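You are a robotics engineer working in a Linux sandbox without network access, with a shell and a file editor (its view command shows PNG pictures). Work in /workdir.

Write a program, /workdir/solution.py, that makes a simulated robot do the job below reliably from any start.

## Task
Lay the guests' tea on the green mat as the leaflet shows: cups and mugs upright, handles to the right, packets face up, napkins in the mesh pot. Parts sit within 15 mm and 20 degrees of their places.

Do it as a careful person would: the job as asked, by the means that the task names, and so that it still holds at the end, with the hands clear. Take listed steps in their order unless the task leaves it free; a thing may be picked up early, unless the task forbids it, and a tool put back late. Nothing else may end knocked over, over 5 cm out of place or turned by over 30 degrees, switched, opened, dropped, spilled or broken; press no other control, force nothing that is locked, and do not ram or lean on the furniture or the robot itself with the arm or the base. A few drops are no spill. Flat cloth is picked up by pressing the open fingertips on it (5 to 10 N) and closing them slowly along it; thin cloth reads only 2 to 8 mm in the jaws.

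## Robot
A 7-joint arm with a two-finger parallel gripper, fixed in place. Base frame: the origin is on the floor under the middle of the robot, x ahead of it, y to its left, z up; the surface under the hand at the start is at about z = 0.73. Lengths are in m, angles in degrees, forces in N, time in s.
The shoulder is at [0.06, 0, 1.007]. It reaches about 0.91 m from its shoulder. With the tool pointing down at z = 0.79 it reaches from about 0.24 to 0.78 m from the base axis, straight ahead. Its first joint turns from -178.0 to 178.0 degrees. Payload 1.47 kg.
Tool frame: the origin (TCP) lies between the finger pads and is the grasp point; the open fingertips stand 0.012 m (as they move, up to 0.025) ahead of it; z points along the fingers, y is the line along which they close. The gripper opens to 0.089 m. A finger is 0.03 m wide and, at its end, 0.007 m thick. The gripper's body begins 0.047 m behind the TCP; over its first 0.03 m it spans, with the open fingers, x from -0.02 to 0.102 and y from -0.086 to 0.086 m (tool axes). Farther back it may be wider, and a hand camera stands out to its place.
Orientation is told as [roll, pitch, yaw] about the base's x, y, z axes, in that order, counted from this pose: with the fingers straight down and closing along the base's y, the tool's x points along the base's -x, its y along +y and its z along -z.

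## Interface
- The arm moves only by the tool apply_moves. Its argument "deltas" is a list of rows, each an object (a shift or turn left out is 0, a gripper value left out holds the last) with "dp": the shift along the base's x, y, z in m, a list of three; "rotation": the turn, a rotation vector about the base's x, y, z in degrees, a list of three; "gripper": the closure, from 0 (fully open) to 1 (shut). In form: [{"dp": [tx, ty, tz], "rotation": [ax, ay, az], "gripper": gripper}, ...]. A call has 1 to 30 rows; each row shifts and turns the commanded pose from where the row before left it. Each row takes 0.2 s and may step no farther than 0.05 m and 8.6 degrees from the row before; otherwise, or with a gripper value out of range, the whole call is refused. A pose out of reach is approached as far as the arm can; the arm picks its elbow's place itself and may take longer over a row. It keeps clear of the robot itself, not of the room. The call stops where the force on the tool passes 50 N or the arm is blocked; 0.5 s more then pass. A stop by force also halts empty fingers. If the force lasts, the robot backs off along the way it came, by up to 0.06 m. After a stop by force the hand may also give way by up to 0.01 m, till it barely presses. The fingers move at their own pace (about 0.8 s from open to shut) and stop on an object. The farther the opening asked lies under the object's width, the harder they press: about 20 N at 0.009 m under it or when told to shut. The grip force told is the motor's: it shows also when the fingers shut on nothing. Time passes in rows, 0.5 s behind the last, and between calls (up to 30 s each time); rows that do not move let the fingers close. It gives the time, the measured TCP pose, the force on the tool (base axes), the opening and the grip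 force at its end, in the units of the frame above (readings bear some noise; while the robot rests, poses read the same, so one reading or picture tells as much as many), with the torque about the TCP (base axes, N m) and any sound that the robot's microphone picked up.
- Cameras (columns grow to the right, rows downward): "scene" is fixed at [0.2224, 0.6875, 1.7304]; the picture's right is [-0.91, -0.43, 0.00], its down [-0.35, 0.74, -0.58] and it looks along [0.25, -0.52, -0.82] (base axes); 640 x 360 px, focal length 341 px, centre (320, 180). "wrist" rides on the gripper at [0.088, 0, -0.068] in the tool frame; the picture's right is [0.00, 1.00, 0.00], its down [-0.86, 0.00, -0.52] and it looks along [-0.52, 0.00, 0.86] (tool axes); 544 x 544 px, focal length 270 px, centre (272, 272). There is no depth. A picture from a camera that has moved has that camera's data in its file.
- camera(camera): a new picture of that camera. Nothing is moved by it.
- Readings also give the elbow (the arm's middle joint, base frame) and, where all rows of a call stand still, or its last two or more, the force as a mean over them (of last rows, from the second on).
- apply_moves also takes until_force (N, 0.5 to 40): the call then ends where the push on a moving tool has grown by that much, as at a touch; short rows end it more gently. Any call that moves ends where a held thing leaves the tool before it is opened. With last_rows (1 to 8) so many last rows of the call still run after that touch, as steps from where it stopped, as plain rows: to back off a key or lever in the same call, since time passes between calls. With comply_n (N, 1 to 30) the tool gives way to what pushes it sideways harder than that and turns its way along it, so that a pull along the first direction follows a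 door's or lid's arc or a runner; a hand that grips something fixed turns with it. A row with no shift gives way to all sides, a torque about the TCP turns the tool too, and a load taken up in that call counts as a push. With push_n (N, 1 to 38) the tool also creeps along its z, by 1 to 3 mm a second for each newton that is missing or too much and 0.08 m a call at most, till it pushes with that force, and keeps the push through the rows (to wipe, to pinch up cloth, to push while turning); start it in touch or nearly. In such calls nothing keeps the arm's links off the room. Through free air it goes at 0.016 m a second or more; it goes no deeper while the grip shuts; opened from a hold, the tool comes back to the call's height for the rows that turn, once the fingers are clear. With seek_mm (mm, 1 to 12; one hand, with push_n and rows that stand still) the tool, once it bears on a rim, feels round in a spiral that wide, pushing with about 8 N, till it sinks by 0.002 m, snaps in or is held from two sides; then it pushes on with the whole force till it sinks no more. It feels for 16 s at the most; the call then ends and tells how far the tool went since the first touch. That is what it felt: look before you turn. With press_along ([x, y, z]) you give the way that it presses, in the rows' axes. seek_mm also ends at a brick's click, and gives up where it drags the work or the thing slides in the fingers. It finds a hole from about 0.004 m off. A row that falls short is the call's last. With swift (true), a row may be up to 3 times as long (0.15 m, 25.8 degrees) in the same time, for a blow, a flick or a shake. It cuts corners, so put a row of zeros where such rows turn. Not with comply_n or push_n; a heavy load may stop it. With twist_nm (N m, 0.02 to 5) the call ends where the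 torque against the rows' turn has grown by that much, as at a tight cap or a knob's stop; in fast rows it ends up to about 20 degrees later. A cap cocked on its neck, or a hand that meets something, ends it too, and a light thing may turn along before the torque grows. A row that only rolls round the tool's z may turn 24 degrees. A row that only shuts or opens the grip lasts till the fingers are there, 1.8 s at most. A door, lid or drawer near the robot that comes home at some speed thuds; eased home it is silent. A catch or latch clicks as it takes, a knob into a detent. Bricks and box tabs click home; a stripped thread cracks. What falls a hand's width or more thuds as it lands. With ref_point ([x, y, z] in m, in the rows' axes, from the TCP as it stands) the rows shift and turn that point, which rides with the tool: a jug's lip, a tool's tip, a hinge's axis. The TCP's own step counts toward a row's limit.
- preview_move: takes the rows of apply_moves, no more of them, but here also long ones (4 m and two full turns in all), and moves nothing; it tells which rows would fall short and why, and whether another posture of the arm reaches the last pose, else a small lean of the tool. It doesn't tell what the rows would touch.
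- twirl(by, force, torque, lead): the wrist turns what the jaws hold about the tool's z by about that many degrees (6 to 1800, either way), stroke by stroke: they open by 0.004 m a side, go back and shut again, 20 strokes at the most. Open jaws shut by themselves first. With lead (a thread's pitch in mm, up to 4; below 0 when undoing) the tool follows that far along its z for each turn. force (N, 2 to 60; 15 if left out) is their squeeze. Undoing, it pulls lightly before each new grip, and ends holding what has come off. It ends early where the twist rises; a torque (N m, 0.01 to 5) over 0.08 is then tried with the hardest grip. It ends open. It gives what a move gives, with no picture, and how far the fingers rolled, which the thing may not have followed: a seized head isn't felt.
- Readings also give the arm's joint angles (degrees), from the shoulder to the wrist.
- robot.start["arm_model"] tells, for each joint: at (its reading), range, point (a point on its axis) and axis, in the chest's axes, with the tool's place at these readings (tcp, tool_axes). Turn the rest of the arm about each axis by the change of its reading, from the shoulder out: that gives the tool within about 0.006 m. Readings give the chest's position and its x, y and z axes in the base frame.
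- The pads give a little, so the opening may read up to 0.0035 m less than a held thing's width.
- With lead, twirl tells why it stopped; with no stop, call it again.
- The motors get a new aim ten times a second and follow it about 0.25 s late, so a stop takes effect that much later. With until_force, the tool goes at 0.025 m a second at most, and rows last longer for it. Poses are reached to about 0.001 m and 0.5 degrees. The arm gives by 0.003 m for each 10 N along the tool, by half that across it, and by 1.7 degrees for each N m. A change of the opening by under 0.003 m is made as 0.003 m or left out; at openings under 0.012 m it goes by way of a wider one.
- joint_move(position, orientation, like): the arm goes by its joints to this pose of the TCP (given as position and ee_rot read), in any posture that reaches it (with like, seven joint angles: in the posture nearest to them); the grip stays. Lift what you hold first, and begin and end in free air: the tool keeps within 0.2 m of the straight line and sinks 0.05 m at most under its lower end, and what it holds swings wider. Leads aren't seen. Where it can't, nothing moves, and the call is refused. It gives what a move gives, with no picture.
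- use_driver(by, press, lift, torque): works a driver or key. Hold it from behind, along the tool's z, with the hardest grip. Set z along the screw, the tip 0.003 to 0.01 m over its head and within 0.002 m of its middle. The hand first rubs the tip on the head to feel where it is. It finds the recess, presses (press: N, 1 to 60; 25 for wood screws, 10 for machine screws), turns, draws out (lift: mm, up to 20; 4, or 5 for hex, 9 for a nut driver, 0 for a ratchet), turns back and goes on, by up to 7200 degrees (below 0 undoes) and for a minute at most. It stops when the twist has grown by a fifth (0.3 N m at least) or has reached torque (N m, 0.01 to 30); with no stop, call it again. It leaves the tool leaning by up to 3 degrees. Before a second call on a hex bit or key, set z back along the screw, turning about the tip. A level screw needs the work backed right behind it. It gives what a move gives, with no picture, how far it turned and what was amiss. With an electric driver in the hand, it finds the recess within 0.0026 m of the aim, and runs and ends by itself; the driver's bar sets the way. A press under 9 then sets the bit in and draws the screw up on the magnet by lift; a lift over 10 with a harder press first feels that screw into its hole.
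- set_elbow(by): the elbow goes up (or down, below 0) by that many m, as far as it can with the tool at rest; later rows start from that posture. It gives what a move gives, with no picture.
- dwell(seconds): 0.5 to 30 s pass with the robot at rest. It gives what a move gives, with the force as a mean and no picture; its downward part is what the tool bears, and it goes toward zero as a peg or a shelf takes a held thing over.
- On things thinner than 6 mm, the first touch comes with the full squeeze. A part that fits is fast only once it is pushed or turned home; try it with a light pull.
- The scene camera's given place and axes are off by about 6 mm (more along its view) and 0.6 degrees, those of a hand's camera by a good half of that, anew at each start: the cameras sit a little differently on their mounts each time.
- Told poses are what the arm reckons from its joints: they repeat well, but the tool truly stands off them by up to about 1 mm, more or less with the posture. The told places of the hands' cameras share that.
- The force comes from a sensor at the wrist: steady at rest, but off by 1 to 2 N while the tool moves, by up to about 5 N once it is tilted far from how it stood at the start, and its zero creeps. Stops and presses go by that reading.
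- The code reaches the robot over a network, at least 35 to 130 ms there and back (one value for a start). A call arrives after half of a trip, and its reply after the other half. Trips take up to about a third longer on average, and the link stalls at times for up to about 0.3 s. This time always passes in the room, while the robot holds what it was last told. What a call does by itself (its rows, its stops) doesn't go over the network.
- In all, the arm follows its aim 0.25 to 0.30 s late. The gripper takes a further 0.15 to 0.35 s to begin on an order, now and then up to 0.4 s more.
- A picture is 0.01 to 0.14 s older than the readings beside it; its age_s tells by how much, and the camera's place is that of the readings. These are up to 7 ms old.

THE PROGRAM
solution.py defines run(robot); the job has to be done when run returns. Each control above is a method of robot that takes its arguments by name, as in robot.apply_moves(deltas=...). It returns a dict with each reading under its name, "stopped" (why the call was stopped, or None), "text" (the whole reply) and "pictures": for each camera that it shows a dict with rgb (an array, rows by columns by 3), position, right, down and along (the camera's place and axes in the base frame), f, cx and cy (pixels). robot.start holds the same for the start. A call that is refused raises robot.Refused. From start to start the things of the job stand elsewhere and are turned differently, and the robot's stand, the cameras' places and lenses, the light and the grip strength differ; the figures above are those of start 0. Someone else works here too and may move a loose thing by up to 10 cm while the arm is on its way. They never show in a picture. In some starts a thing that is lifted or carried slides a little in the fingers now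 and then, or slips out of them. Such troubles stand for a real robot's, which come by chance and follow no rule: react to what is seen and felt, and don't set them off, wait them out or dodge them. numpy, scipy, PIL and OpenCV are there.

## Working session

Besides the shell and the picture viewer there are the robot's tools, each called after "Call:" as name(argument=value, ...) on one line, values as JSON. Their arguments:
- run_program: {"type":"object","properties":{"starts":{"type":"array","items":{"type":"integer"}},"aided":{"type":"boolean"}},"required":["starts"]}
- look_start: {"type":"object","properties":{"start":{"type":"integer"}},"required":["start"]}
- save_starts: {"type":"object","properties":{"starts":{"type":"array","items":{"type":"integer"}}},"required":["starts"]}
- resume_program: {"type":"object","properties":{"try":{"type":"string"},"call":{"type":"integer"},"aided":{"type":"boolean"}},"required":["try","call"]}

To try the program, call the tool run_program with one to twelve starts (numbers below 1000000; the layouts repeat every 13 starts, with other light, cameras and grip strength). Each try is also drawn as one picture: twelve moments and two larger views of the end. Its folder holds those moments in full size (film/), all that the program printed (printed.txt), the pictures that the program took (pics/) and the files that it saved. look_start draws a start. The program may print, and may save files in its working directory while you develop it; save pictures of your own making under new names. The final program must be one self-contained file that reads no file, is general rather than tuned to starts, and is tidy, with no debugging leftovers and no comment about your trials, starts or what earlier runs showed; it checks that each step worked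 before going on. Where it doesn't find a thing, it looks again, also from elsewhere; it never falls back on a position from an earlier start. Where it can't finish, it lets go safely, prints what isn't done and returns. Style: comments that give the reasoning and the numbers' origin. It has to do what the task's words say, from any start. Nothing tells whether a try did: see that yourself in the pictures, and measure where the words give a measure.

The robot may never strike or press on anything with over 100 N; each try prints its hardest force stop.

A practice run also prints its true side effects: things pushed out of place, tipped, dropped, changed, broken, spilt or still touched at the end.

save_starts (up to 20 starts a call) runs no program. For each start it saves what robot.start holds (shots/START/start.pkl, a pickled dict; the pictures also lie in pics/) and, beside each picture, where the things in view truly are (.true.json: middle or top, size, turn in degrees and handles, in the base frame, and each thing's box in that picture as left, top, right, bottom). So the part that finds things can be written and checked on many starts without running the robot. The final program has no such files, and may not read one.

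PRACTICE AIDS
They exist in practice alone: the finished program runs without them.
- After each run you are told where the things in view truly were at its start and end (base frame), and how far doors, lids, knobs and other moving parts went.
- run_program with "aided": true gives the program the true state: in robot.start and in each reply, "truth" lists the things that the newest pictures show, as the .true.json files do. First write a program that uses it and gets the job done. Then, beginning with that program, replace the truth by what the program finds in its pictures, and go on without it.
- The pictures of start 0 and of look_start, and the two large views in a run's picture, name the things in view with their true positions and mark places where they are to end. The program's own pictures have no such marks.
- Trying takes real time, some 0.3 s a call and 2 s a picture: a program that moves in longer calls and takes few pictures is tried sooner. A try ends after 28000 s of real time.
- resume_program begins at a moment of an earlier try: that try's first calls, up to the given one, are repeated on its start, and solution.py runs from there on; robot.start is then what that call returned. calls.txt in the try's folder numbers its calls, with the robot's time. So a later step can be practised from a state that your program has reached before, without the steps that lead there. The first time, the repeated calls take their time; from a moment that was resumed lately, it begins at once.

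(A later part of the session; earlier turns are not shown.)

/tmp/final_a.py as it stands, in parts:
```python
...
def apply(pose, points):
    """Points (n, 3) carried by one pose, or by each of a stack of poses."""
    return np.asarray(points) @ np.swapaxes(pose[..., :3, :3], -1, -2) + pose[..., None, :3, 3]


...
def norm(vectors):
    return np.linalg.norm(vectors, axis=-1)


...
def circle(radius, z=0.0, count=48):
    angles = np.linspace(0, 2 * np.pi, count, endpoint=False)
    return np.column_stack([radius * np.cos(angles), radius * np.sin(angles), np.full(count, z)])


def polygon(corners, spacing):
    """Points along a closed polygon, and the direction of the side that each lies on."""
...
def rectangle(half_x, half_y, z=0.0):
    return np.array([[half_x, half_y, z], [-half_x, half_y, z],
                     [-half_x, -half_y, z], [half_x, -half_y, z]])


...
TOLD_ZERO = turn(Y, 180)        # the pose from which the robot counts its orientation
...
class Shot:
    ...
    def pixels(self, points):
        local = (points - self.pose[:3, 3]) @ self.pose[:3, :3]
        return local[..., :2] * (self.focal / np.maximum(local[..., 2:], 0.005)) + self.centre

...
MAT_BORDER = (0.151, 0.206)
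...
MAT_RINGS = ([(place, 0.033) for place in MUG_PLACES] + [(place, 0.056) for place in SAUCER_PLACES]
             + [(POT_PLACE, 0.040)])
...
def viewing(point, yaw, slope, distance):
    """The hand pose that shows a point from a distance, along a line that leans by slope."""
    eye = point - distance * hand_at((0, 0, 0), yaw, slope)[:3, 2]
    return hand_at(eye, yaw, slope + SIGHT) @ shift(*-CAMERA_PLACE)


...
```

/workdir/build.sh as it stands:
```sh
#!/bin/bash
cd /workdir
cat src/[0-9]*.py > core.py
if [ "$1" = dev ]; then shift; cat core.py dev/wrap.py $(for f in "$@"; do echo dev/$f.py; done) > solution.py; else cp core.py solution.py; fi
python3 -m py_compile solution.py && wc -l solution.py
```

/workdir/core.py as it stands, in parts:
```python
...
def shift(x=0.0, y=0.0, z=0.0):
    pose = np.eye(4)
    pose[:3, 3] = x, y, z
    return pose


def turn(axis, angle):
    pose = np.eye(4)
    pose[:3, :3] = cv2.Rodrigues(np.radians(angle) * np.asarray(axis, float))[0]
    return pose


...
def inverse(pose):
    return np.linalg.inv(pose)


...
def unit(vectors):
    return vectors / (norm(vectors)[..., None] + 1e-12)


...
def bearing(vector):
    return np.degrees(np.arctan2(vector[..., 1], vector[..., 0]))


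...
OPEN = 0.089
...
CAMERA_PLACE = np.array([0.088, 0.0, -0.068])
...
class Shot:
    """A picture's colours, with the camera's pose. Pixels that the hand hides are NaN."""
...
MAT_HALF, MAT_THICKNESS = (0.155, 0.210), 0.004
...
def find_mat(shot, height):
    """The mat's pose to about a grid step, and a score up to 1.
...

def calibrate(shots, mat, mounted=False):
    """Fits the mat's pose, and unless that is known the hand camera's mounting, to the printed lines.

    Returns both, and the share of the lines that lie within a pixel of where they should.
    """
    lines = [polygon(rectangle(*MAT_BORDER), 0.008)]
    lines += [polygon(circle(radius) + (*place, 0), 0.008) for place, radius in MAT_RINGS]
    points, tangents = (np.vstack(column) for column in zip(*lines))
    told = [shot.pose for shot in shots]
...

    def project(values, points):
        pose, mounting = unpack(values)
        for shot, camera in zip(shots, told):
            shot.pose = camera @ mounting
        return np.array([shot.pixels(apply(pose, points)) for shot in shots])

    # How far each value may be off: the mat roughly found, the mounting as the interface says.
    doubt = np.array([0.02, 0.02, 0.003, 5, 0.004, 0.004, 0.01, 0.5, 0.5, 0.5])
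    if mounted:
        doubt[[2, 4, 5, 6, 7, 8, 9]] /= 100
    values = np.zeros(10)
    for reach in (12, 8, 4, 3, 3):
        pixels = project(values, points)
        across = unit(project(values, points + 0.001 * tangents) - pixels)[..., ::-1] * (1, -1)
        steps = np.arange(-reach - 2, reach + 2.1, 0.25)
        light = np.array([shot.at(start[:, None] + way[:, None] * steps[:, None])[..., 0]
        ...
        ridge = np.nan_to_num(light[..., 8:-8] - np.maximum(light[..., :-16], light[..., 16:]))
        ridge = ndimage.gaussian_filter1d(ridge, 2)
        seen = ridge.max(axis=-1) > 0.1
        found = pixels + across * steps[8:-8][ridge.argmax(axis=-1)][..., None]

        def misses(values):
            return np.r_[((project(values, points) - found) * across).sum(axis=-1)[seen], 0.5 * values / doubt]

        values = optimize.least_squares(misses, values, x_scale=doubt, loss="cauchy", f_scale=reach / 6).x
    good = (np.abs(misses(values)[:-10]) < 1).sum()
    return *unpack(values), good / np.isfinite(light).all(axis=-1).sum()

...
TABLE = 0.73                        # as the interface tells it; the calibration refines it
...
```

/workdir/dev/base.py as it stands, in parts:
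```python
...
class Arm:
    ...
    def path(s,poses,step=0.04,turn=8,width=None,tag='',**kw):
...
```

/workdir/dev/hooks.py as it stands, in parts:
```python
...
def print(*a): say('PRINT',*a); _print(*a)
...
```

View /workdir/runs/030_start96/film.png

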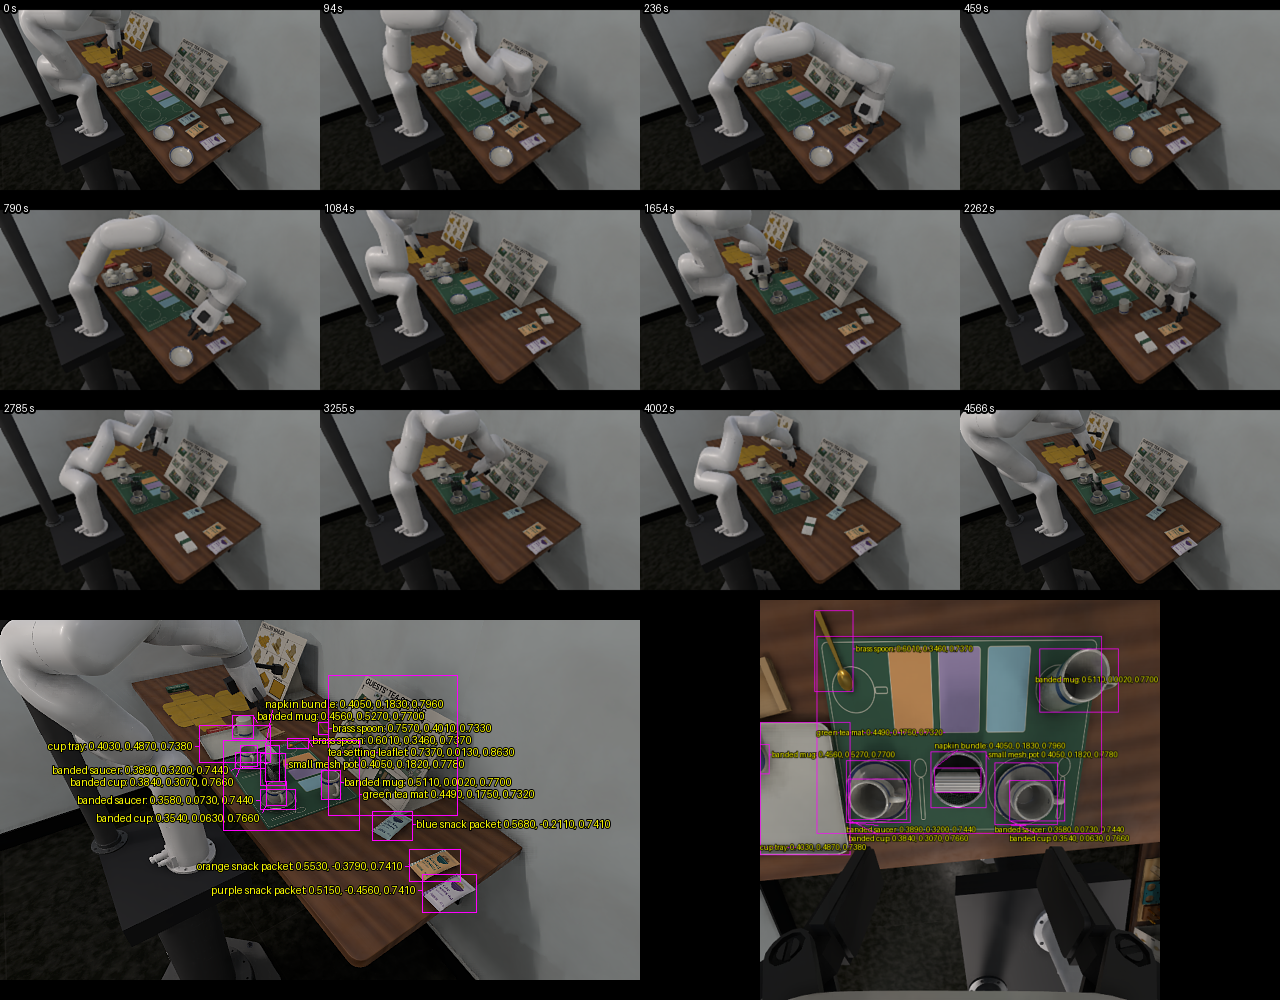

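```bash
cd /workdir; ls runs/030_start96; ls runs/030_start96/pics | head -20; ls runs/030_start96/pics | wc -l; head -60 runs/030_start96/calls.txt; cat runs/030_start96/pics/$(ls runs/030_start96/pics | grep json | sed -n 3p)
```

```text
calls.txt
film
film.png
pics
printed.txt
solution.py
000_scene.json
000_scene.png
000_wrist.json
000_wrist.png
004_wrist.json
004_wrist.png
008_wrist.json
008_wrist.png
011_wrist.json
011_wrist.png
017_wrist.json
017_wrist.png
027_wrist.json
027_wrist.png
033_wrist.json
033_wrist.png
037_wrist.json
037_wrist.png
041_wrist.json
041_wrist.png
418
1 1.6 s apply_moves
2 5.8 s joint_move
3 5.8 s camera
4 8.5 s apply_moves
5 10.8 s apply_moves
6 10.9 s camera
7 13.1 s apply_moves
8 15.0 s apply_moves
9 15.1 s camera
10 17.2 s apply_moves
11 18.5 s set_elbow
12 20.4 s apply_moves
13 21.3 s set_elbow
14 21.4 s camera
15 24.0 s apply_moves
16 24.8 s set_elbow
17 27.7 s apply_moves
18 28.7 s set_elbow
19 31.5 s apply_moves
20 33.9 s apply_moves
21 34.9 s set_elbow
22 34.9 s camera
23 37.4 s apply_moves
24 38.3 s set_elbow
25 40.5 s apply_moves
26 41.3 s set_elbow
27 41.4 s camera
28 44.2 s apply_moves
29 46.5 s apply_moves
30 46.6 s camera
31 49.4 s apply_moves
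32 51.7 s apply_moves
33 51.8 s camera
34 54.1 s apply_moves
35 56.1 s apply_moves
36 56.9 s set_elbow
37 57.0 s camera
38 81.8 s apply_moves
39 84.6 s apply_moves
40 85.4 s set_elbow
41 88.0 s apply_moves
42 89.0 s set_elbow
43 91.6 s apply_moves
44 92.4 s set_elbow
45 92.5 s camera
46 94.4 s apply_moves
47 96.9 s apply_moves
48 98.0 s set_elbow
49 100.3 s apply_moves
50 101.7 s set_elbow
51 101.7 s camera
52 105.0 s apply_moves
53 106.8 s apply_moves
54 108.8 s apply_moves
55 111.1 s apply_moves
56 112.5 s apply_moves
57 113.8 s apply_moves
58 116.8 s apply_moves
59 116.8 s camera
60 118.8 s apply_moves
{"position": [0.4127, 0.0451, 1.1356], "right": [0.0033, -1.0, 0.0015], "down": [-0.9665, -0.0029, 0.2569], "along": [-0.2569, -0.0023, -0.9665], "f": 270.5, "cx": 272.0, "cy": 272.0, "age_s": 0.074}
```

```bash
cd /workdir && ls runs/030_start96/pics | grep png | head -30 | tr '\n' ' '; cat > dev/un.py <<'EOF'
"""Pictures of an unaided try."""
import sys,json,glob,os; sys.path.insert(0,'/workdir')
from core import *
from PIL import Image
def camhand():
    c=np.eye(4); d=unit(np.array([-.86,0,-.52])); a=unit(np.array([-.52,0,.86])); c[:3,:3]=np.column_stack([Y,d,a]); c[:3,3]=CAMERA_PLACE; return c
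def load(f):
    p=json.load(open(f)); p['rgb']=np.array(Image.open(f[:-5]+'.png').convert('RGB'))
    cam=shift(*p['position']); cam[:3,:3]=np.column_stack([p['right'],p['down'],p['along']])
    return p,cam@inverse(camhand()),OPEN
def files(run): return sorted(glob.glob('/workdir/runs/%s/pics/*_wrist.json'%run),key=lambda f:int(os.path.basename(f).split('_')[0]))
def cal(run):
    F=files(run); P=[load(f) for f in F[1:5]]; h=TABLE+MAT_THICKNESS
    score,mat=find_mat(Shot(*P[0]),h)
    m,mo,q=calibrate([Shot(*p) for p in P],mat)
    return score,mat,m,mo,q,P
if __name__=='__main__':
    for run in sys.argv[1:]:
        score,mat,m,mo,q,P=cal(run)
        print(run,'score %.2f'%score,mat[:3,3].round(3),round(bearing(mat[:,0])),'->',m[:3,3].round(4),round(bearing(m[:,0]),1),'mount',(1000*mo[:3,3]).round(1),Rotation.from_matrix(mo[:3,:3]).as_rotvec(degrees=True).round(2),'q %.2f'%q,'f',P[0][0]['f'])
EOF
python3 dev/un.py $(cd runs; ls -d 030_*)
```

```text
000_scene.png 000_wrist.png 004_wrist.png 008_wrist.png 011_wrist.png 017_wrist.png 027_wrist.png 033_wrist.png 037_wrist.png 041_wrist.png 046_wrist.png 056_wrist.png 064_wrist.png 074_wrist.png 078_wrist.png 088_wrist.png 100_wrist.png 1010_wrist.png 1016_wrist.png 1024_wrist.png 102_wrist.png 1037_wrist.png 1041_wrist.png 1063_wrist.png 1072_wrist.png 107_wrist.png 1098_wrist.png 1126_wrist.png 1167_wrist.png 1173_wrist.png 030_start100 score 0.87 [0.35  0.33  0.734] 45 -> [0.3487 0.3256 0.7337] 44.9 mount [2.9 1.8 2.9] [-0.19 -0.21 -0.14] q 0.94 f 270.5
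030_start101 score 0.91 [0.425 0.035 0.734] 0 -> [0.427  0.0346 0.734 ] 0.2 mount [-1.4 -2.4 -5.6] [-0.14  0.2  -0.05] q 0.91 f 270.5
030_start102 score 0.92 [ 0.425 -0.07   0.734] 0 -> [ 0.4271 -0.0658  0.7338] 0.2 mount [ 0.1 -0.6 -4.5] [ 0.17 -0.25 -0.29] q 0.93 f 270.5
030_start91 score 0.90 [0.475 0.085 0.734] 0 -> [0.4768 0.0855 0.7342] 0.0 mount [-0.9  1.9 -2.8] [ 0.2  -0.08 -0.19] q 0.93 f 270.5
030_start92 score 0.87 [0.425 0.04  0.734] 0 -> [0.4268 0.0344 0.7344] 0.1 mount [ 2.3 -1.8  0.7] [-0.05  0.14  0.29] q 0.94 f 270.5
030_start93 score 0.89 [0.43  0.085 0.734] 0 -> [0.4277 0.0845 0.733 ] 0.3 mount [ 1.6 -1.4 -3.4] [-0.17 -0.25 -0.69] q 0.93 f 270.5
030_start94 score 0.91 [ 0.43  -0.015  0.734] 0 -> [ 0.4265 -0.0154  0.734 ] 0.4 mount [-0.2  2.9 -1.2] [ 0.01  0.21 -0.62] q 0.95 f 270.5
030_start95 score 0.86 [0.425 0.13  0.734] 0 -> [0.4269 0.1344 0.735 ] 0.3 mount [-1.9  1.9 -7.7] [-0.02 -0.07 -0.15] q 0.94 f 270.5
030_start96 score 0.88 [0.425 0.04  0.734] 0 -> [0.4247 0.0379 0.7418] -0.7 mount [-2.8  0.9 -5.2] [0.37 0.   0.53] q 0.84 f 270.5
030_start97 score 0.86 [0.53  0.09  0.734] 0 -> [0.5264 0.0849 0.735 ] 0.3 mount [1.2 0.2 3.3] [ 0.02  0.13 -0.08] q 0.94 f 270.5
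030_start98 score 0.89 [0.425 0.04  0.734] 0 -> [0.4269 0.0354 0.7338] 0.4 mount [ 0.6 -3.3 -0.4] [ 0.3   0.04 -0.15] q 0.95 f 270.5
030_start99 score 0.89 [0.475 0.085 0.734] 0 -> [0.4769 0.0845 0.7339] 0.4 mount [0.1 0.3 1. ] [-0.21  0.06 -0.49] q 0.92 f 270.5
```

```bash
cd /workdir && cat > dev/t14.py <<'EOF'
import sys; sys.path.insert(0,'/workdir/dev')
from un import *
run=sys.argv[1]
score,mat,m,mo,q,P=cal(run)
h=0.734
for k in range(4):
    print('age',P[k][0]['age_s'],'alone',end=' ')
    mk,_,qk=calibrate([Shot(*P[k],mo)],m,True); print(mk[:3,3].round(4),round(bearing(mk[:,0]),2),round(qk,2),end=' | without ')
    mk,mok,qk=calibrate([Shot(*p) for i,p in enumerate(P) if i!=k],mat); print(mk[:3,3].round(4),round(bearing(mk[:,0]),2),(1000*mok[:3,3]).round(1),Rotation.from_matrix(mok[:3,:3]).as_rotvec(degrees=True).round(2),round(qk,2))
ims=[]
lines=[polygon(rectangle(*MAT_BORDER),0.008)]+[polygon(circle(r)+(*p,0),0.008) for p,r in MAT_RINGS]
pts=np.vstack([l[0] for l in lines])
for p in P:
    s=Shot(*p,mo); im=cv2.resize(np.clip(p[0]['rgb']*1.6,0,255).astype(np.uint8),None,fx=1.5,fy=1.5)
    for x,y in (s.pixels(apply(m,pts))+.5)*1.5-.5: cv2.circle(im,(int(round(x)),int(round(y))),1,(255,0,0),-1)
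    ims.append(im)
Image.fromarray(np.vstack([np.hstack(ims[:2]),np.hstack(ims[2:])])).save('view/s.png')
EOF
python3 dev/t14.py 030_start96
```

```text
age 0.074 alone [0.4246 0.0383 0.7418] -0.53 0.93 | without [0.4248 0.0376 0.7416] -0.94 [-2.   0.2 -5.1] [ 0.27 -0.16  0.66] 0.84
age 0.095 alone [0.4246 0.0378 0.7418] -0.68 0.95 | without [0.402  0.009  0.6353] -2.41 [ 24.4  -5.  103.6] [ 0.36 -0.27  2.22] 0.87
age 0.072 alone [0.425  0.0376 0.7418] -0.7 0.91 | without [0.4245 0.0397 0.7459] -0.76 [ -0.8   1.6 -10.2] [ 0.28 -0.4   0.45] 0.94
age 0.086 alone [0.4269 0.0379 0.7418] -0.96 0.96 | without [0.4266 0.035  0.732 ] 0.87 [-0.5 -3.2  4.1] [ 0.37  0.54 -0.89] 0.92
```

View /workdir/view/s.png

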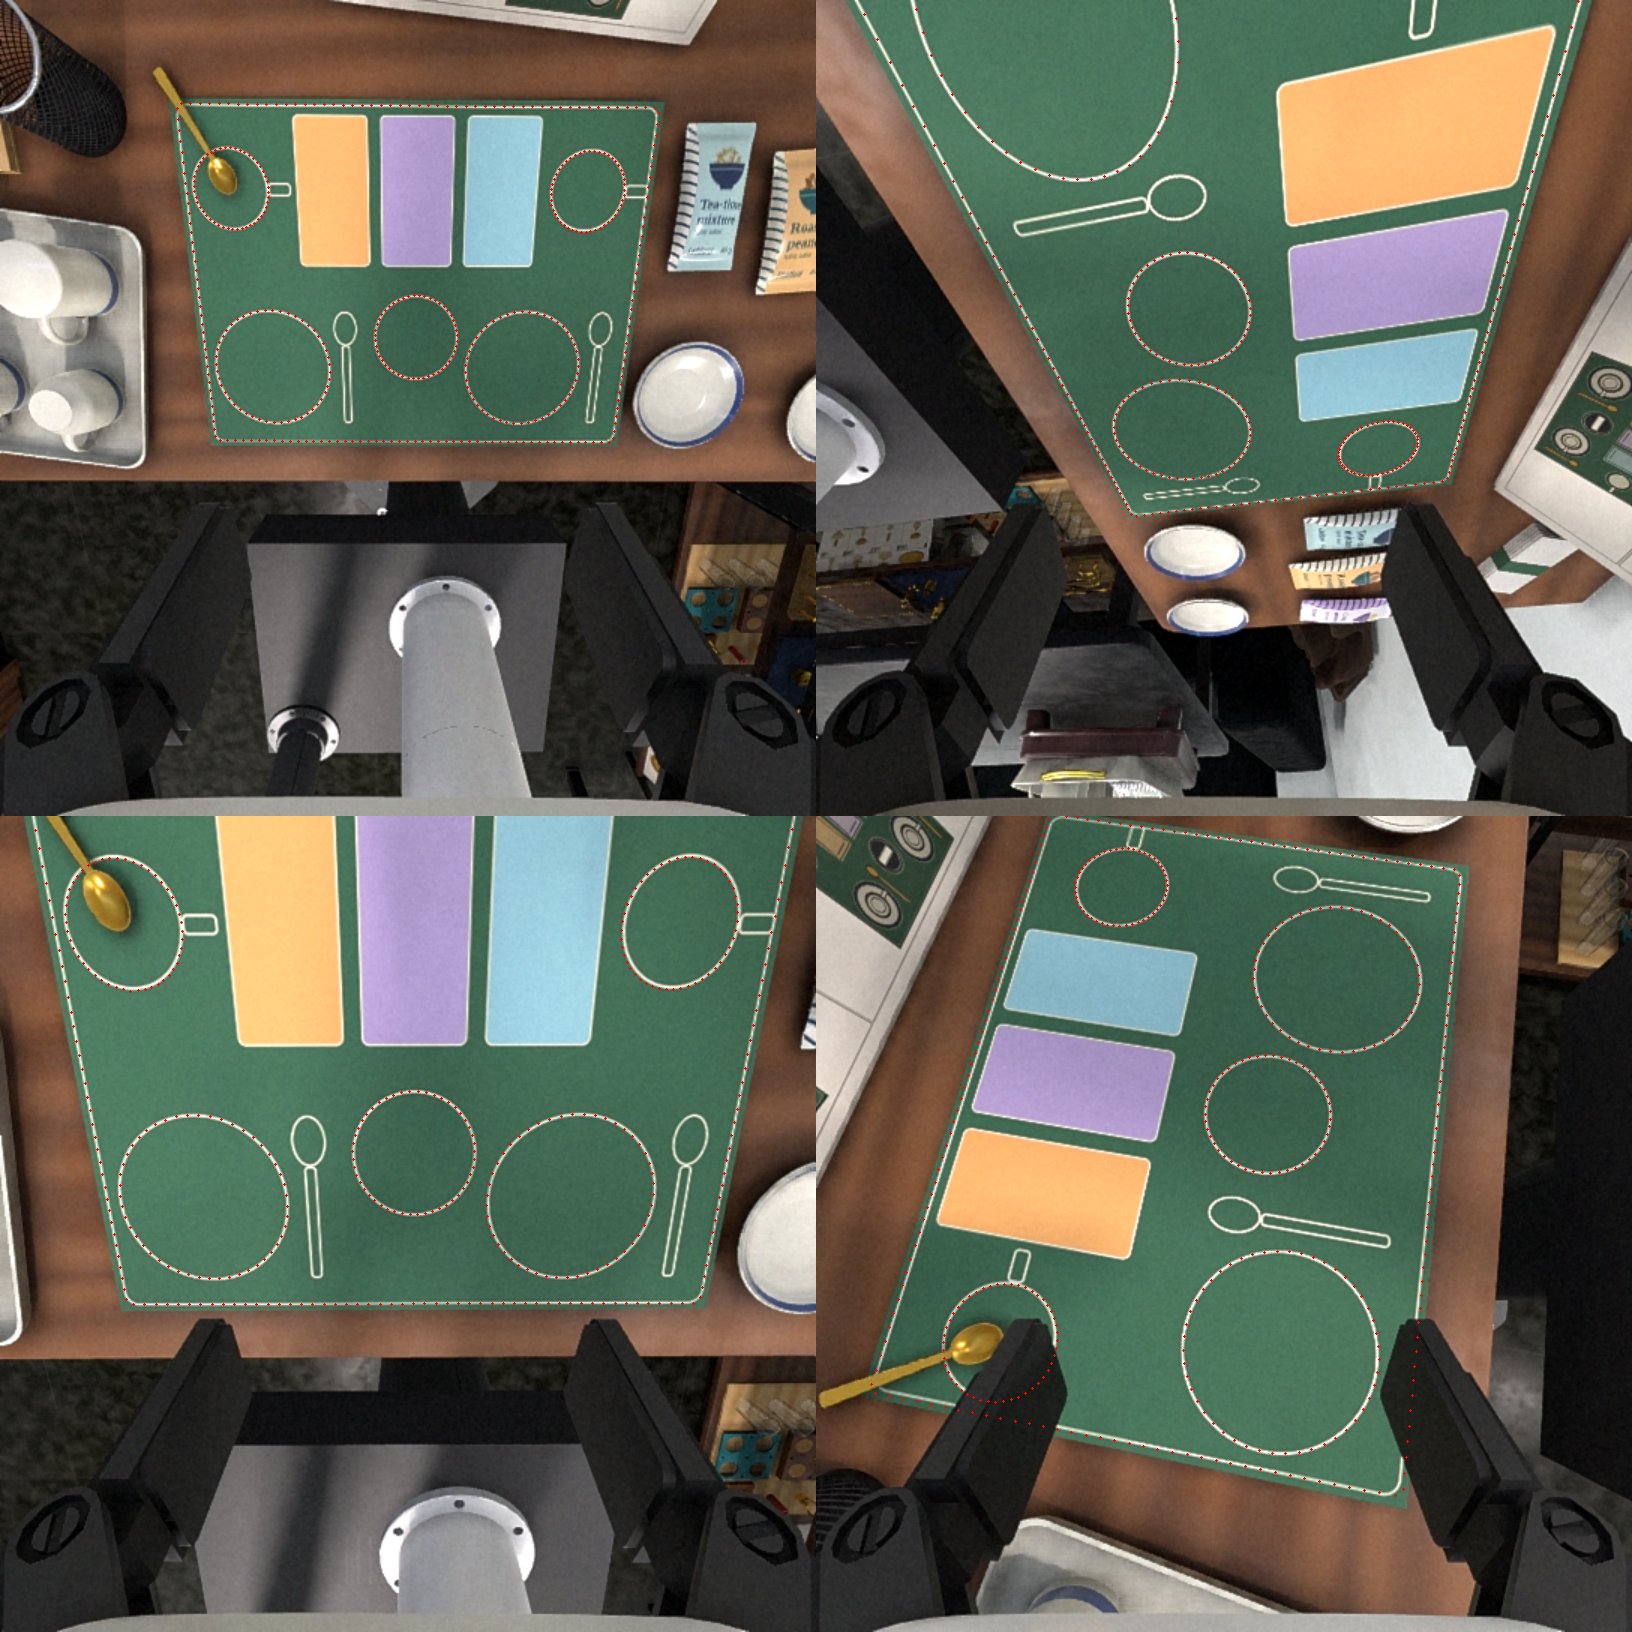

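```bash
cd /workdir && cat > dev/t15.py <<'EOF'
import sys; sys.path.insert(0,'/workdir/dev')
from un import *
run=sys.argv[1]
score,mat,m,mo,q,P=cal(run)
def pr(t,m,mo,q): print(t,m[:3,3].round(4),round(bearing(m[:,0]),2),(1000*mo[:3,3]).round(1),Rotation.from_matrix(mo[:3,:3]).as_rotvec(degrees=True).round(2),round(q,3))
pr('as run',m,mo,q)
for g in [shift(.427,.035,.734),shift(.43,.035,.734),shift(.425,.035,.734),shift(.425,.03,.734),shift(.43,.04,.734)]:
    pr('from %s'%g[:2,3],*calibrate([Shot(*p) for p in P],g))
# later pictures with this mounting, each alone
F=files(run)
m2,mo2,_=calibrate([Shot(*p) for p in P],shift(.427,.035,.734))
for f in F[1:12]:
    p=load(f); a,_,qa=calibrate([Shot(*p,mo2)],m2,True); print(os.path.basename(f),p[0]['age_s'],a[:3,3].round(4),round(bearing(a[:,0]),2),round(qa,2))
EOF
python3 dev/t15.py 030_start96
```

```text
as run [0.4247 0.0379 0.7418] -0.7 [-2.8  0.9 -5.2] [0.37 0.   0.53] 0.839
from [0.427 0.035] [0.4247 0.0379 0.7419] -0.72 [-2.8  0.9 -5.2] [ 0.37 -0.    0.55] 0.834
from [0.43  0.035] [0.4247 0.0379 0.7418] -0.71 [-2.8  0.8 -5.2] [0.37 0.   0.54] 0.852
from [0.425 0.035] [0.4247 0.0379 0.7418] -0.73 [-2.8  0.9 -5.2] [ 0.37 -0.    0.56] 0.84
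from [0.425 0.03 ] [0.4247 0.0379 0.7418] -0.71 [-2.8  0.8 -5.2] [0.37 0.   0.54] 0.844
from [0.43 0.04] [0.4247 0.0379 0.7419] -0.72 [-2.8  0.8 -5.2] [ 0.36 -0.    0.55] 0.844
004_wrist.json 0.074 [0.4246 0.0383 0.7419] -0.55 0.93
008_wrist.json 0.095 [0.4246 0.0378 0.7419] -0.7 0.94
011_wrist.json 0.072 [0.425  0.0376 0.7419] -0.71 0.91
017_wrist.json 0.086 [0.4269 0.0379 0.7419] -0.98 0.96
027_wrist.json 0.081 [0.431  0.0389 0.7419] -0.76 1.0
033_wrist.json 0.068 [0.4289 0.0398 0.7419] -0.63 0.96
037_wrist.json 0.096 [0.4239 0.0379 0.7419] -0.82 1.04
041_wrist.json 0.089 [0.4178 0.0341 0.7419] -0.93 0.99
046_wrist.json 0.097 [0.4198 0.0319 0.7419] -0.78 1.04
056_wrist.json 0.078 [0.4302 0.0373 0.7419] -0.81 0.81
064_wrist.json 0.069 [0.4307 0.0399 0.7419] -0.56 0.96
```

```bash
cd /workdir && cat > dev/t16.py <<'EOF'
import sys; sys.path.insert(0,'/workdir/dev')
from un import *
import core, inspect
src=inspect.getsource(core.calibrate).replace('def calibrate(shots, mat, mounted=False)','def cal2(shots, mat, doubt)').replace("doubt = np.array([0.02, 0.02, 0.003, 5, 0.004, 0.004, 0.01, 0.5, 0.5, 0.5])","mounted=False").replace("x_scale=doubt","x_scale=doubt")
exec(src,core.__dict__)
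run=sys.argv[1]; T=shift(*map(float,sys.argv[2:4]),.734)@turn(Z,float(sys.argv[4]) if len(sys.argv)>4 else 0)
F=files(run)
for f in F[1:int(os.environ.get('N',13))]:
    p=load(f); m,mo,q=core.cal2([Shot(*p)],T,np.array([1e-7,1e-7,1e-7,1e-5,.02,.02,.02,3,3,3]))
    print(os.path.basename(f),p[0]['age_s'],(1000*mo[:3,3]).round(1),Rotation.from_matrix(mo[:3,:3]).as_rotvec(degrees=True).round(2),round(q,2))
EOF
python3 dev/t16.py 030_start96 .427 .035; echo; python3 dev/t16.py 030_start92 .427 .035; head -16 runs/030_start92/calls.txt | tr '\n' ';'
```

```text
004_wrist.json 0.074 [-0.5 -2.8  1.7] [0.45 0.28 0.06] 0.94
008_wrist.json 0.095 [ 1.5 -3.4  2. ] [ 0.15  0.03 -0.27] 0.98
011_wrist.json 0.072 [-0.4 -3.6  2.2] [ 0.26  0.25 -0.14] 0.91
017_wrist.json 0.086 [-0.2 -1.5  1.9] [ 0.27 -0.62 -0.44] 0.96
027_wrist.json 0.081 [ 1.9 -0.6  0.2] [ 0.82 -0.01 -0.18] 1.0
033_wrist.json 0.068 [ 8.4  0.6 -6.5] [ 1.17 -1.04 -0.12] 1.0
037_wrist.json 0.096 [-4.4 -4.3  1.8] [ 0.36  0.28 -0.25] 1.03
041_wrist.json 0.089 [-0.2 -6.4 -6.1] [ 0.58 -0.67 -0.25] 0.99
046_wrist.json 0.097 [-4.3 -1.5  0.2] [ 0.74  0.22 -0.24] 1.0
056_wrist.json 0.078 [ 5.2 -1.5  8.2] [ 0.86 -1.18 -0.54] 0.88
064_wrist.json 0.069 [ 5.3 -0.2  3. ] [ 1.17 -0.84 -0.14] 0.96
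074_wrist.json 0.076 [ 4.6 -0.4  6.4] [ 0.81 -0.94 -0.2 ] 0.94

005_wrist.json 0.075 [ 0.1 -2.5 -0.2] [-0.08  0.26  0.44] 0.94
009_wrist.json 0.096 [ 3.2 -2.3  0.3] [ 0.   -0.01  0.27] 0.96
012_wrist.json 0.089 [ 1.5 -2.8  0.8] [-0.2   0.15  0.42] 0.9
018_wrist.json 0.077 [ 1.5 -1.5  1. ] [-0.09  0.2   0.43] 0.94
028_wrist.json 0.078 [ 5.1  0.2 -0.2] [ 0.38 -0.05  0.36] 1.01
033_wrist.json 0.087 [ 1.9  1.1 -8.4] [0.82 0.29 0.34] 1.0
037_wrist.json 0.087 [-0.4 -3.8  1. ] [-0.06  0.34  0.38] 1.02
041_wrist.json 0.089 [-5.6  1.  -8.2] [0.85 0.59 0.06] 0.91
047_wrist.json 0.092 [-1.5 -1.4 -1.2] [0.3  0.21 0.35] 1.0
056_wrist.json 0.088 [6.3 1.9 5.1] [ 0.68 -0.51  0.35] 0.95
064_wrist.json 0.09 [ 6.4 -0.9  3.5] [ 0.46 -0.63  0.38] 1.0
079_wrist.json 0.096 [ 0.5 -3.4  1.1] [-0.14  0.16  0.4 ] 0.88
1 1.2 s apply_moves;2 2.8 s set_elbow;3 7.9 s joint_move;4 8.0 s camera;5 10.8 s apply_moves;6 13.0 s apply_moves;7 13.1 s camera;8 15.3 s apply_moves;9 17.3 s apply_moves;10 17.4 s camera;11 19.6 s apply_moves;12 21.0 s set_elbow;13 23.2 s apply_moves;14 24.1 s set_elbow;15 24.2 s camera;16 26.8 s apply_moves;
```

```bash
cd /workdir && cat > dev/t17.py <<'EOF'
import sys,pickle; sys.path.insert(0,'/workdir/dev')
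from un import *
rows=[]
for d in sorted(glob.glob('runs/025_*')+glob.glob('runs/026_*')):
    calls={int(l.split()[0]):l.split()[-1] for l in open(d+'/calls.txt') if l[0].isdigit()}
    for f in sorted(glob.glob(d+'/p*.pkl')):
        p=pickle.load(open(f,'rb')); r=p['reading']
        h=shift(*r['position']); h[:3,:3]=Rotation.from_euler('xyz',r['ee_rot'],degrees=True).as_matrix(); h=h@TOLD_ZERO
        cam=shift(*p['position']); cam[:3,:3]=Rotation.from_matrix(np.column_stack([p['right'],p['down'],p['along']])).as_matrix()
        e=inverse(h)@cam
        rows.append((calls[p['call']-1],e[:3,3],Rotation.from_matrix(e[:3,:3]),p['age_s'],f))
m=np.median([r[1] for r in rows],axis=0); R=Rotation.concatenate([r[2] for r in rows]).mean()
for k in set(r[0] for r in rows):
    s=[r for r in rows if r[0]==k]
    a=np.array([np.degrees((R.inv()*r[2]).magnitude()) for r in s]); t=np.array([1000*norm(r[1]-m) for r in s])
    print(k,len(s),'deg',np.percentile(a,[50,90,99,100]).round(2),'mm',np.percentile(t,[50,90,99,100]).round(2))
print([k for k in p if k!='rgb'], list(p['reading']))
EOF
python3 dev/t17.py
```

```text
joint_move 22 deg [0.09 0.17 0.22 0.23] mm [0.6  0.75 1.44 1.56]
apply_moves 901 deg [0.09 0.14 0.18 0.23] mm [0.54 0.84 1.57 1.97]
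set_elbow 995 deg [0.09 0.14 0.19 0.63] mm [0.52 0.79 1.65 2.88]
['position', 'right', 'down', 'along', 'f', 'cx', 'cy', 'age_s', 'reading', 'truth', 'call', 'tag', 'cal', 'note'] ['stopped', 't', 'position', 'ee_rot', 'wrist_force', 'moment', 'grip_width', 'grasp_force', 'joint angles', 'elbow', "joints allow a turn about the tool's z of", 'chest position', 'chest axes']
```

```bash
cd /workdir && cat > dev/t18.py <<'EOF'
import sys; sys.path.insert(0,'/workdir/dev')
from un import *
for run in sorted(os.path.basename(d) for d in glob.glob('runs/030_*')):
    F=files(run); P=[load(f) for f in F[1:5]]
    score,mat=find_mat(Shot(*P[0]),.734); out=[]
    for p,(yaw,slope) in zip(P[1:],((80,-25),(0,0),(-80,25))):
        e=inverse(viewing((mat@shift(-.02))[:3,3],bearing(mat[:,0])+yaw,slope,.27))@p[1]
        out.append('%s %s'%((1000*e[:3,3]).round(1),Rotation.from_matrix(e[:3,:3]).as_rotvec(degrees=True).round(2)))
    print(run,' | '.join(out), [l.split()[-1][:3] for l in open('runs/%s/calls.txt'%run)][8:16])
EOF
python3 dev/t18.py; grep -h -B3 -A1 "pic 3 survey" runs/025_start70/log.txt runs/026_start83/log.txt | cut -c1-170
```

```text
030_start100 [-2.2  0.6 -1.3] [-0.23 -0.1   0.26] | [-1.1  1.1 -2.2] [-0.31  0.1   0.15] | [-0.3  0.4 -1. ] [-0.14  0.13  0.21] ['app', 'cam', 'app', 'set', 'app', 'set', 'cam', 'app']
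030_start101 [-1.6  0.4 -1.5] [ 0.13  0.14 -0.32] | [-1.2  0.4 -1.7] [ 0.18  0.26 -0.38] | [-0.6 -0.2 -1.1] [ 0.16  0.02 -0.56] ['app', 'cam', 'app', 'set', 'app', 'set', 'cam', 'app']
030_start102 [-1.6  0.  -1.4] [ 0.1  -0.06 -0.03] | [-1.1  0.  -1.2] [ 0.06 -0.13  0.07] | [-1.3  0.3 -0.9] [ 0.2   0.25 -0.1 ] ['app', 'cam', 'app', 'app', 'cam', 'app', 'app', 'app']
030_start91 [-0.9 -0.2 -1.4] [0.24 0.04 0.21] | [-1.3  0.4 -1. ] [0.22 0.18 0.08] | [-1.2 -0.  -1.4] [0.09 0.05 0.18] ['app', 'cam', 'app', 'set', 'app', 'set', 'cam', 'app']
030_start92 [-0.9  0.1 -1. ] [ 0.05 -0.08  0.13] | [-1.7  0.1 -0.4] [ 0.17 -0.45  0.28] | [-1.3  0.3 -0.7] [ 0.31 -0.06 -0.09] ['app', 'cam', 'app', 'set', 'app', 'set', 'cam', 'app']
030_start93 [-1.3  1.4 -1.3] [0.31 0.15 0.14] | [-0.2 -0.1 -0.6] [ 0.1  -0.16  0.09] | [-1.3 -1.1 -0.5] [ 0.17 -0.2  -0.22] ['cam', 'app', 'set', 'app', 'set', 'cam', 'app', 'set']
030_start94 [-1.5  0.2 -1.6] [-0.22 -0.02  0.11] | [-1.4  0.5 -1.9] [-0.12  0.2   0.04] | [-0.6 -0.2 -1.4] [-0.13  0.12 -0.01] ['app', 'cam', 'app', 'set', 'app', 'set', 'cam', 'app']
030_start95 [-1.6  0.9 -2.4] [ 0.18 -0.02  0.24] | [-0.3  0.6 -1.3] [ 0.17 -0.26  0.2 ] | [-0.2 -0.7 -1.1] [-0.1  -0.19  0.05] ['app', 'app', 'cam', 'app', 'set', 'app', 'set', 'cam']
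030_start96 [-0.4 -0.2 -1.7] [ 0.01 -0.07  0.16] | [-1.1 -0.1 -1.3] [-0.06  0.05  0.32] | [-1.5 -0.2 -1. ] [ 0.21 -0.07  0.27] ['cam', 'app', 'set', 'app', 'set', 'cam', 'app', 'set']
030_start97 [-1.8 -0.4 -1.5] [ 0.26  0.07 -0.36] | [-0.9  0.8 -1.6] [0.09 0.07 0.11] | [-1.2  0.6 -1.5] [ 0.12  0.03 -0.11] ['cam', 'app', 'set', 'app', 'set', 'cam', 'app', 'set']
030_start98 [-0.6  0.1 -1.6] [ 0.14 -0.35 -0.66] | [-1.  -0.1 -1.5] [-0.1  -0.12 -0.41] | [-1.5  0.1 -1.4] [-0.05 -0.19 -0.42] ['cam', 'app', 'set', 'app', 'set', 'cam', 'app', 'set']
030_start99 [-0.7 -0.2 -1.3] [-0.14 -0.13 -0.  ] | [-1.   0.3 -0.9] [-0.12  0.02  0.1 ] | [-1.5  0.1 -1.4] [0.06 0.02 0.03] ['cam', 'app', 'set', 'app', 'set', 'cam', 'app', 'set']
  #12 set_e n0 t20 p[0.362, 0.107, 0.8909] F[0.3, 0.3, 0.1] w0.0888/0 q[19, -29, 16, 161, -31, 44, 98]  
  #13 apply n7 t22 p[0.382, 0.1688, 0.8706] F[-0.2, 0.3, 0.1] w0.0888/0 q[14, 8, 34, 130, -36, 76, 148]  
  #14 set_e n0 t23 p[0.3818, 0.1685, 0.8703] F[-0.1, 0.2, 0.3] w0.0888/0 q[14, 8, 34, 130, -36, 76, 148]  
  #15 pic 3 survey
  #16 apply n10 t26 p[0.3817, 0.1687, 1.0543] F[0.1, 0.1, 0.1] w0.0888/0 q[14, -7, 33, 114, -28, 98, 129]  
--
  #11 set_e n0 t18 p[0.3621, 0.1067, 0.8905] F[-1.4, 1.3, 1.1] w0.0887/0 q[10, -31, 26, 162, -23, 41, 93]  
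  #12 apply n7 t20 p[0.382, 0.1683, 0.8695] F[-1.8, 1.6, 0.2] w0.0887/0 q[-2, 10, 50, 129, -39, 78, 150]  
  #13 set_e n0 t21 p[0.3816, 0.168, 0.8693] F[-2.0, 1.1, 0.6] w0.0887/0 q[-2, 10, 50, 130, -39, 78, 150]  
  #14 pic 3 survey
  #15 apply n10 t24 p[0.3816, 0.1682, 1.0541] F[-2.1, 1.0, 0.4] w0.0887/0 q[-2, -9, 48, 114, -27, 96, 126]  
```

```bash
cd /workdir && cat > solution.py <<'EOF'
import pickle
def run(robot):
    s=robot.start; print(s['t'],s['position'],s['ee_rot'],s['joint angles'])
    out=[]
    for k in range(4):
        r=robot.camera(camera='wrist'); out.append(r['pictures']['wrist'])
        print({k:v for k,v in r.items() if k in('t','position','ee_rot','joint angles')},out[-1]['age_s'],list(r))
        if k==1: r=robot.dwell(seconds=1); print(r['t'],r['position'],r['ee_rot'],r['joint angles'])
    pickle.dump(out,open('pp.pkl','wb'))
EOF
```

```text
(no output)
```

Call:
resume_program(try="030_start96", call=13, aided=true)

```text
start 96: the program ran to its end; ended at 23 s after 5 calls; force stops 0; side effects: none; picture: runs/031_start96/film.png
truly, at the start (base frame, m): banded saucer middle [0.328, -0.231, 0.74], turned -111.0 degrees; banded cup middle [0.326, 0.446, 0.762], turned 178.0 degrees; banded mug middle [0.432, 0.431, 0.77], turned 178.0 degrees; brass spoon middle [0.76, 0.398, 0.733], turned -108.0 degrees; banded saucer middle [0.311, -0.386, 0.74], turned -180.0 degrees; banded cup middle [0.313, 0.354, 0.762], turned 169.0 degrees; banded mug middle [0.419, 0.34, 0.77], turned 169.0 degrees; brass spoon middle [0.554, 0.223, 0.737], turned -150.0 degrees; orange snack packet middle [0.485, -0.305, 0.741], turned -86.0 degrees; purple snack packet middle [0.49, -0.407, 0.741], turned -96.0 degrees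; blue snack packet middle [0.504, -0.223, 0.741], turned -89.0 degrees; small mesh pot middle [0.573, 0.319, 0.774], turned -178.0 degrees; napkin bundle middle [0.679, -0.321, 0.739], turned -24.0 degrees; cup tray middle [0.377, 0.392, 0.738], turned -98.0 degrees; green tea mat middle [0.427, 0.035, 0.732], turned -90.0 degrees; spoon rest middle [0.561, 0.429, 0.735], turned -90.0 degrees
truly, at the end (base frame, m): banded saucer middle [0.328, -0.231, 0.74], turned -111.0 degrees; banded cup middle [0.326, 0.446, 0.762], turned 178.0 degrees; brass spoon middle [0.76, 0.398, 0.733], turned -108.0 degrees; banded saucer middle [0.311, -0.386, 0.74], turned -180.0 degrees; banded cup middle [0.313, 0.354, 0.762], turned 169.0 degrees; banded mug middle [0.419, 0.34, 0.77], turned 169.0 degrees; brass spoon middle [0.554, 0.223, 0.737], turned -150.0 degrees; orange snack packet middle [0.485, -0.305, 0.741], turned -86.0 degrees; purple snack packet middle [0.49, -0.407, 0.741], turned -96.0 degrees; blue snack packet middle [0.504, -0.223, 0.741], turned -89.0 degrees; small mesh pot middle [0.573, 0.319, 0.774], turned -178.0 degrees; napkin bundle middle [0.679, -0.321, 0.739], turned -24.0 degrees; green tea mat middle [0.427, 0.035, 0.732], turned -90.0 degrees; cup tray middle [0.377, 0.392, 0.738], turned -98.0 degrees; spoon rest middle [0.561, 0.429, 0.735], turned -90.0 degrees; tea setting leaflet middle [0.737, 0.013, 0.863], turned -96.0 degrees
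21.3 [0.3819, 0.1735, 0.869] [-0.4, 40.8, 99.7] [8.4, 9.2, 39.9, 128.9, -37.5, 76.9, 149.2]
{} 0.086 ['stopped', 'text', 'taken', 'truth', 'pictures']
{} 0.066 ['stopped', 'text', 'taken', 'truth', 'pictures']
23.0 [0.3819, 0.1735, 0.869] [-0.4, 40.8, 99.7] [8.4, 9.2, 39.9, 128.9, -37.5, 76.9, 149.2]
{} 0.091 ['stopped', 'text', 'taken', 'truth', 'pictures']
{} 0.071 ['stopped', 'text', 'taken', 'truth', 'pictures']
```

```bash
cd /workdir && ./build.sh; cat > /tmp/t.py <<'EOF'
import sys,pickle; sys.path.insert(0,'/workdir/dev')
from un import *
import core, inspect
src=inspect.getsource(core.calibrate).replace('def calibrate(shots, mat, mounted=False)','def cal2(shots, mat, doubt)').replace("doubt = np.array([0.02, 0.02, 0.003, 5, 0.004, 0.004, 0.01, 0.5, 0.5, 0.5])","mounted=False")
exec(src,core.__dict__)
for p in pickle.load(open('runs/031_start96/pp.pkl','rb')):
    cam=shift(*p['position']); cam[:3,:3]=np.column_stack([p['right'],p['down'],p['along']])
    m,mo,q=core.cal2([Shot(p,cam@inverse(camhand()))],shift(.427,.035,.734),np.array([1e-7,1e-7,1e-7,1e-5,.02,.02,.02,3,3,3]))
    print(p['position'],p['right'],p['age_s'],(1000*mo[:3,3]).round(1),Rotation.from_matrix(mo[:3,:3]).as_rotvec(degrees=True).round(2),round(q,2))
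EOF
python3 /tmp/t.py; cat runs/030_start96/pics/017_wrist.json
```

```text
2016 solution.py
[0.3844 0.1539 0.9783] [-0.9849 -0.1726 -0.0059] 0.086 [-0.2 -1.6  1.8] [ 0.27 -0.62 -0.44] 0.96
[0.3844 0.1539 0.9783] [-0.9849 -0.1726 -0.006 ] 0.066 [-0.2 -1.6  1.7] [ 0.27 -0.62 -0.44] 0.96
[0.3844 0.1539 0.9783] [-0.9849 -0.1726 -0.0059] 0.091 [-0.3 -1.5  1.8] [ 0.27 -0.62 -0.44] 0.96
[0.3844 0.1539 0.9783] [-0.9849 -0.1726 -0.0059] 0.071 [-0.3 -1.6  1.8] [ 0.27 -0.62 -0.44] 0.96
{"position": [0.3844, 0.1539, 0.9785], "right": [-0.985, -0.1726, -0.0059], "down": [-0.169, 0.9709, -0.1697], "along": [0.035, -0.1662, -0.9855], "f": 270.5, "cx": 272.0, "cy": 272.0, "age_s": 0.086}
```

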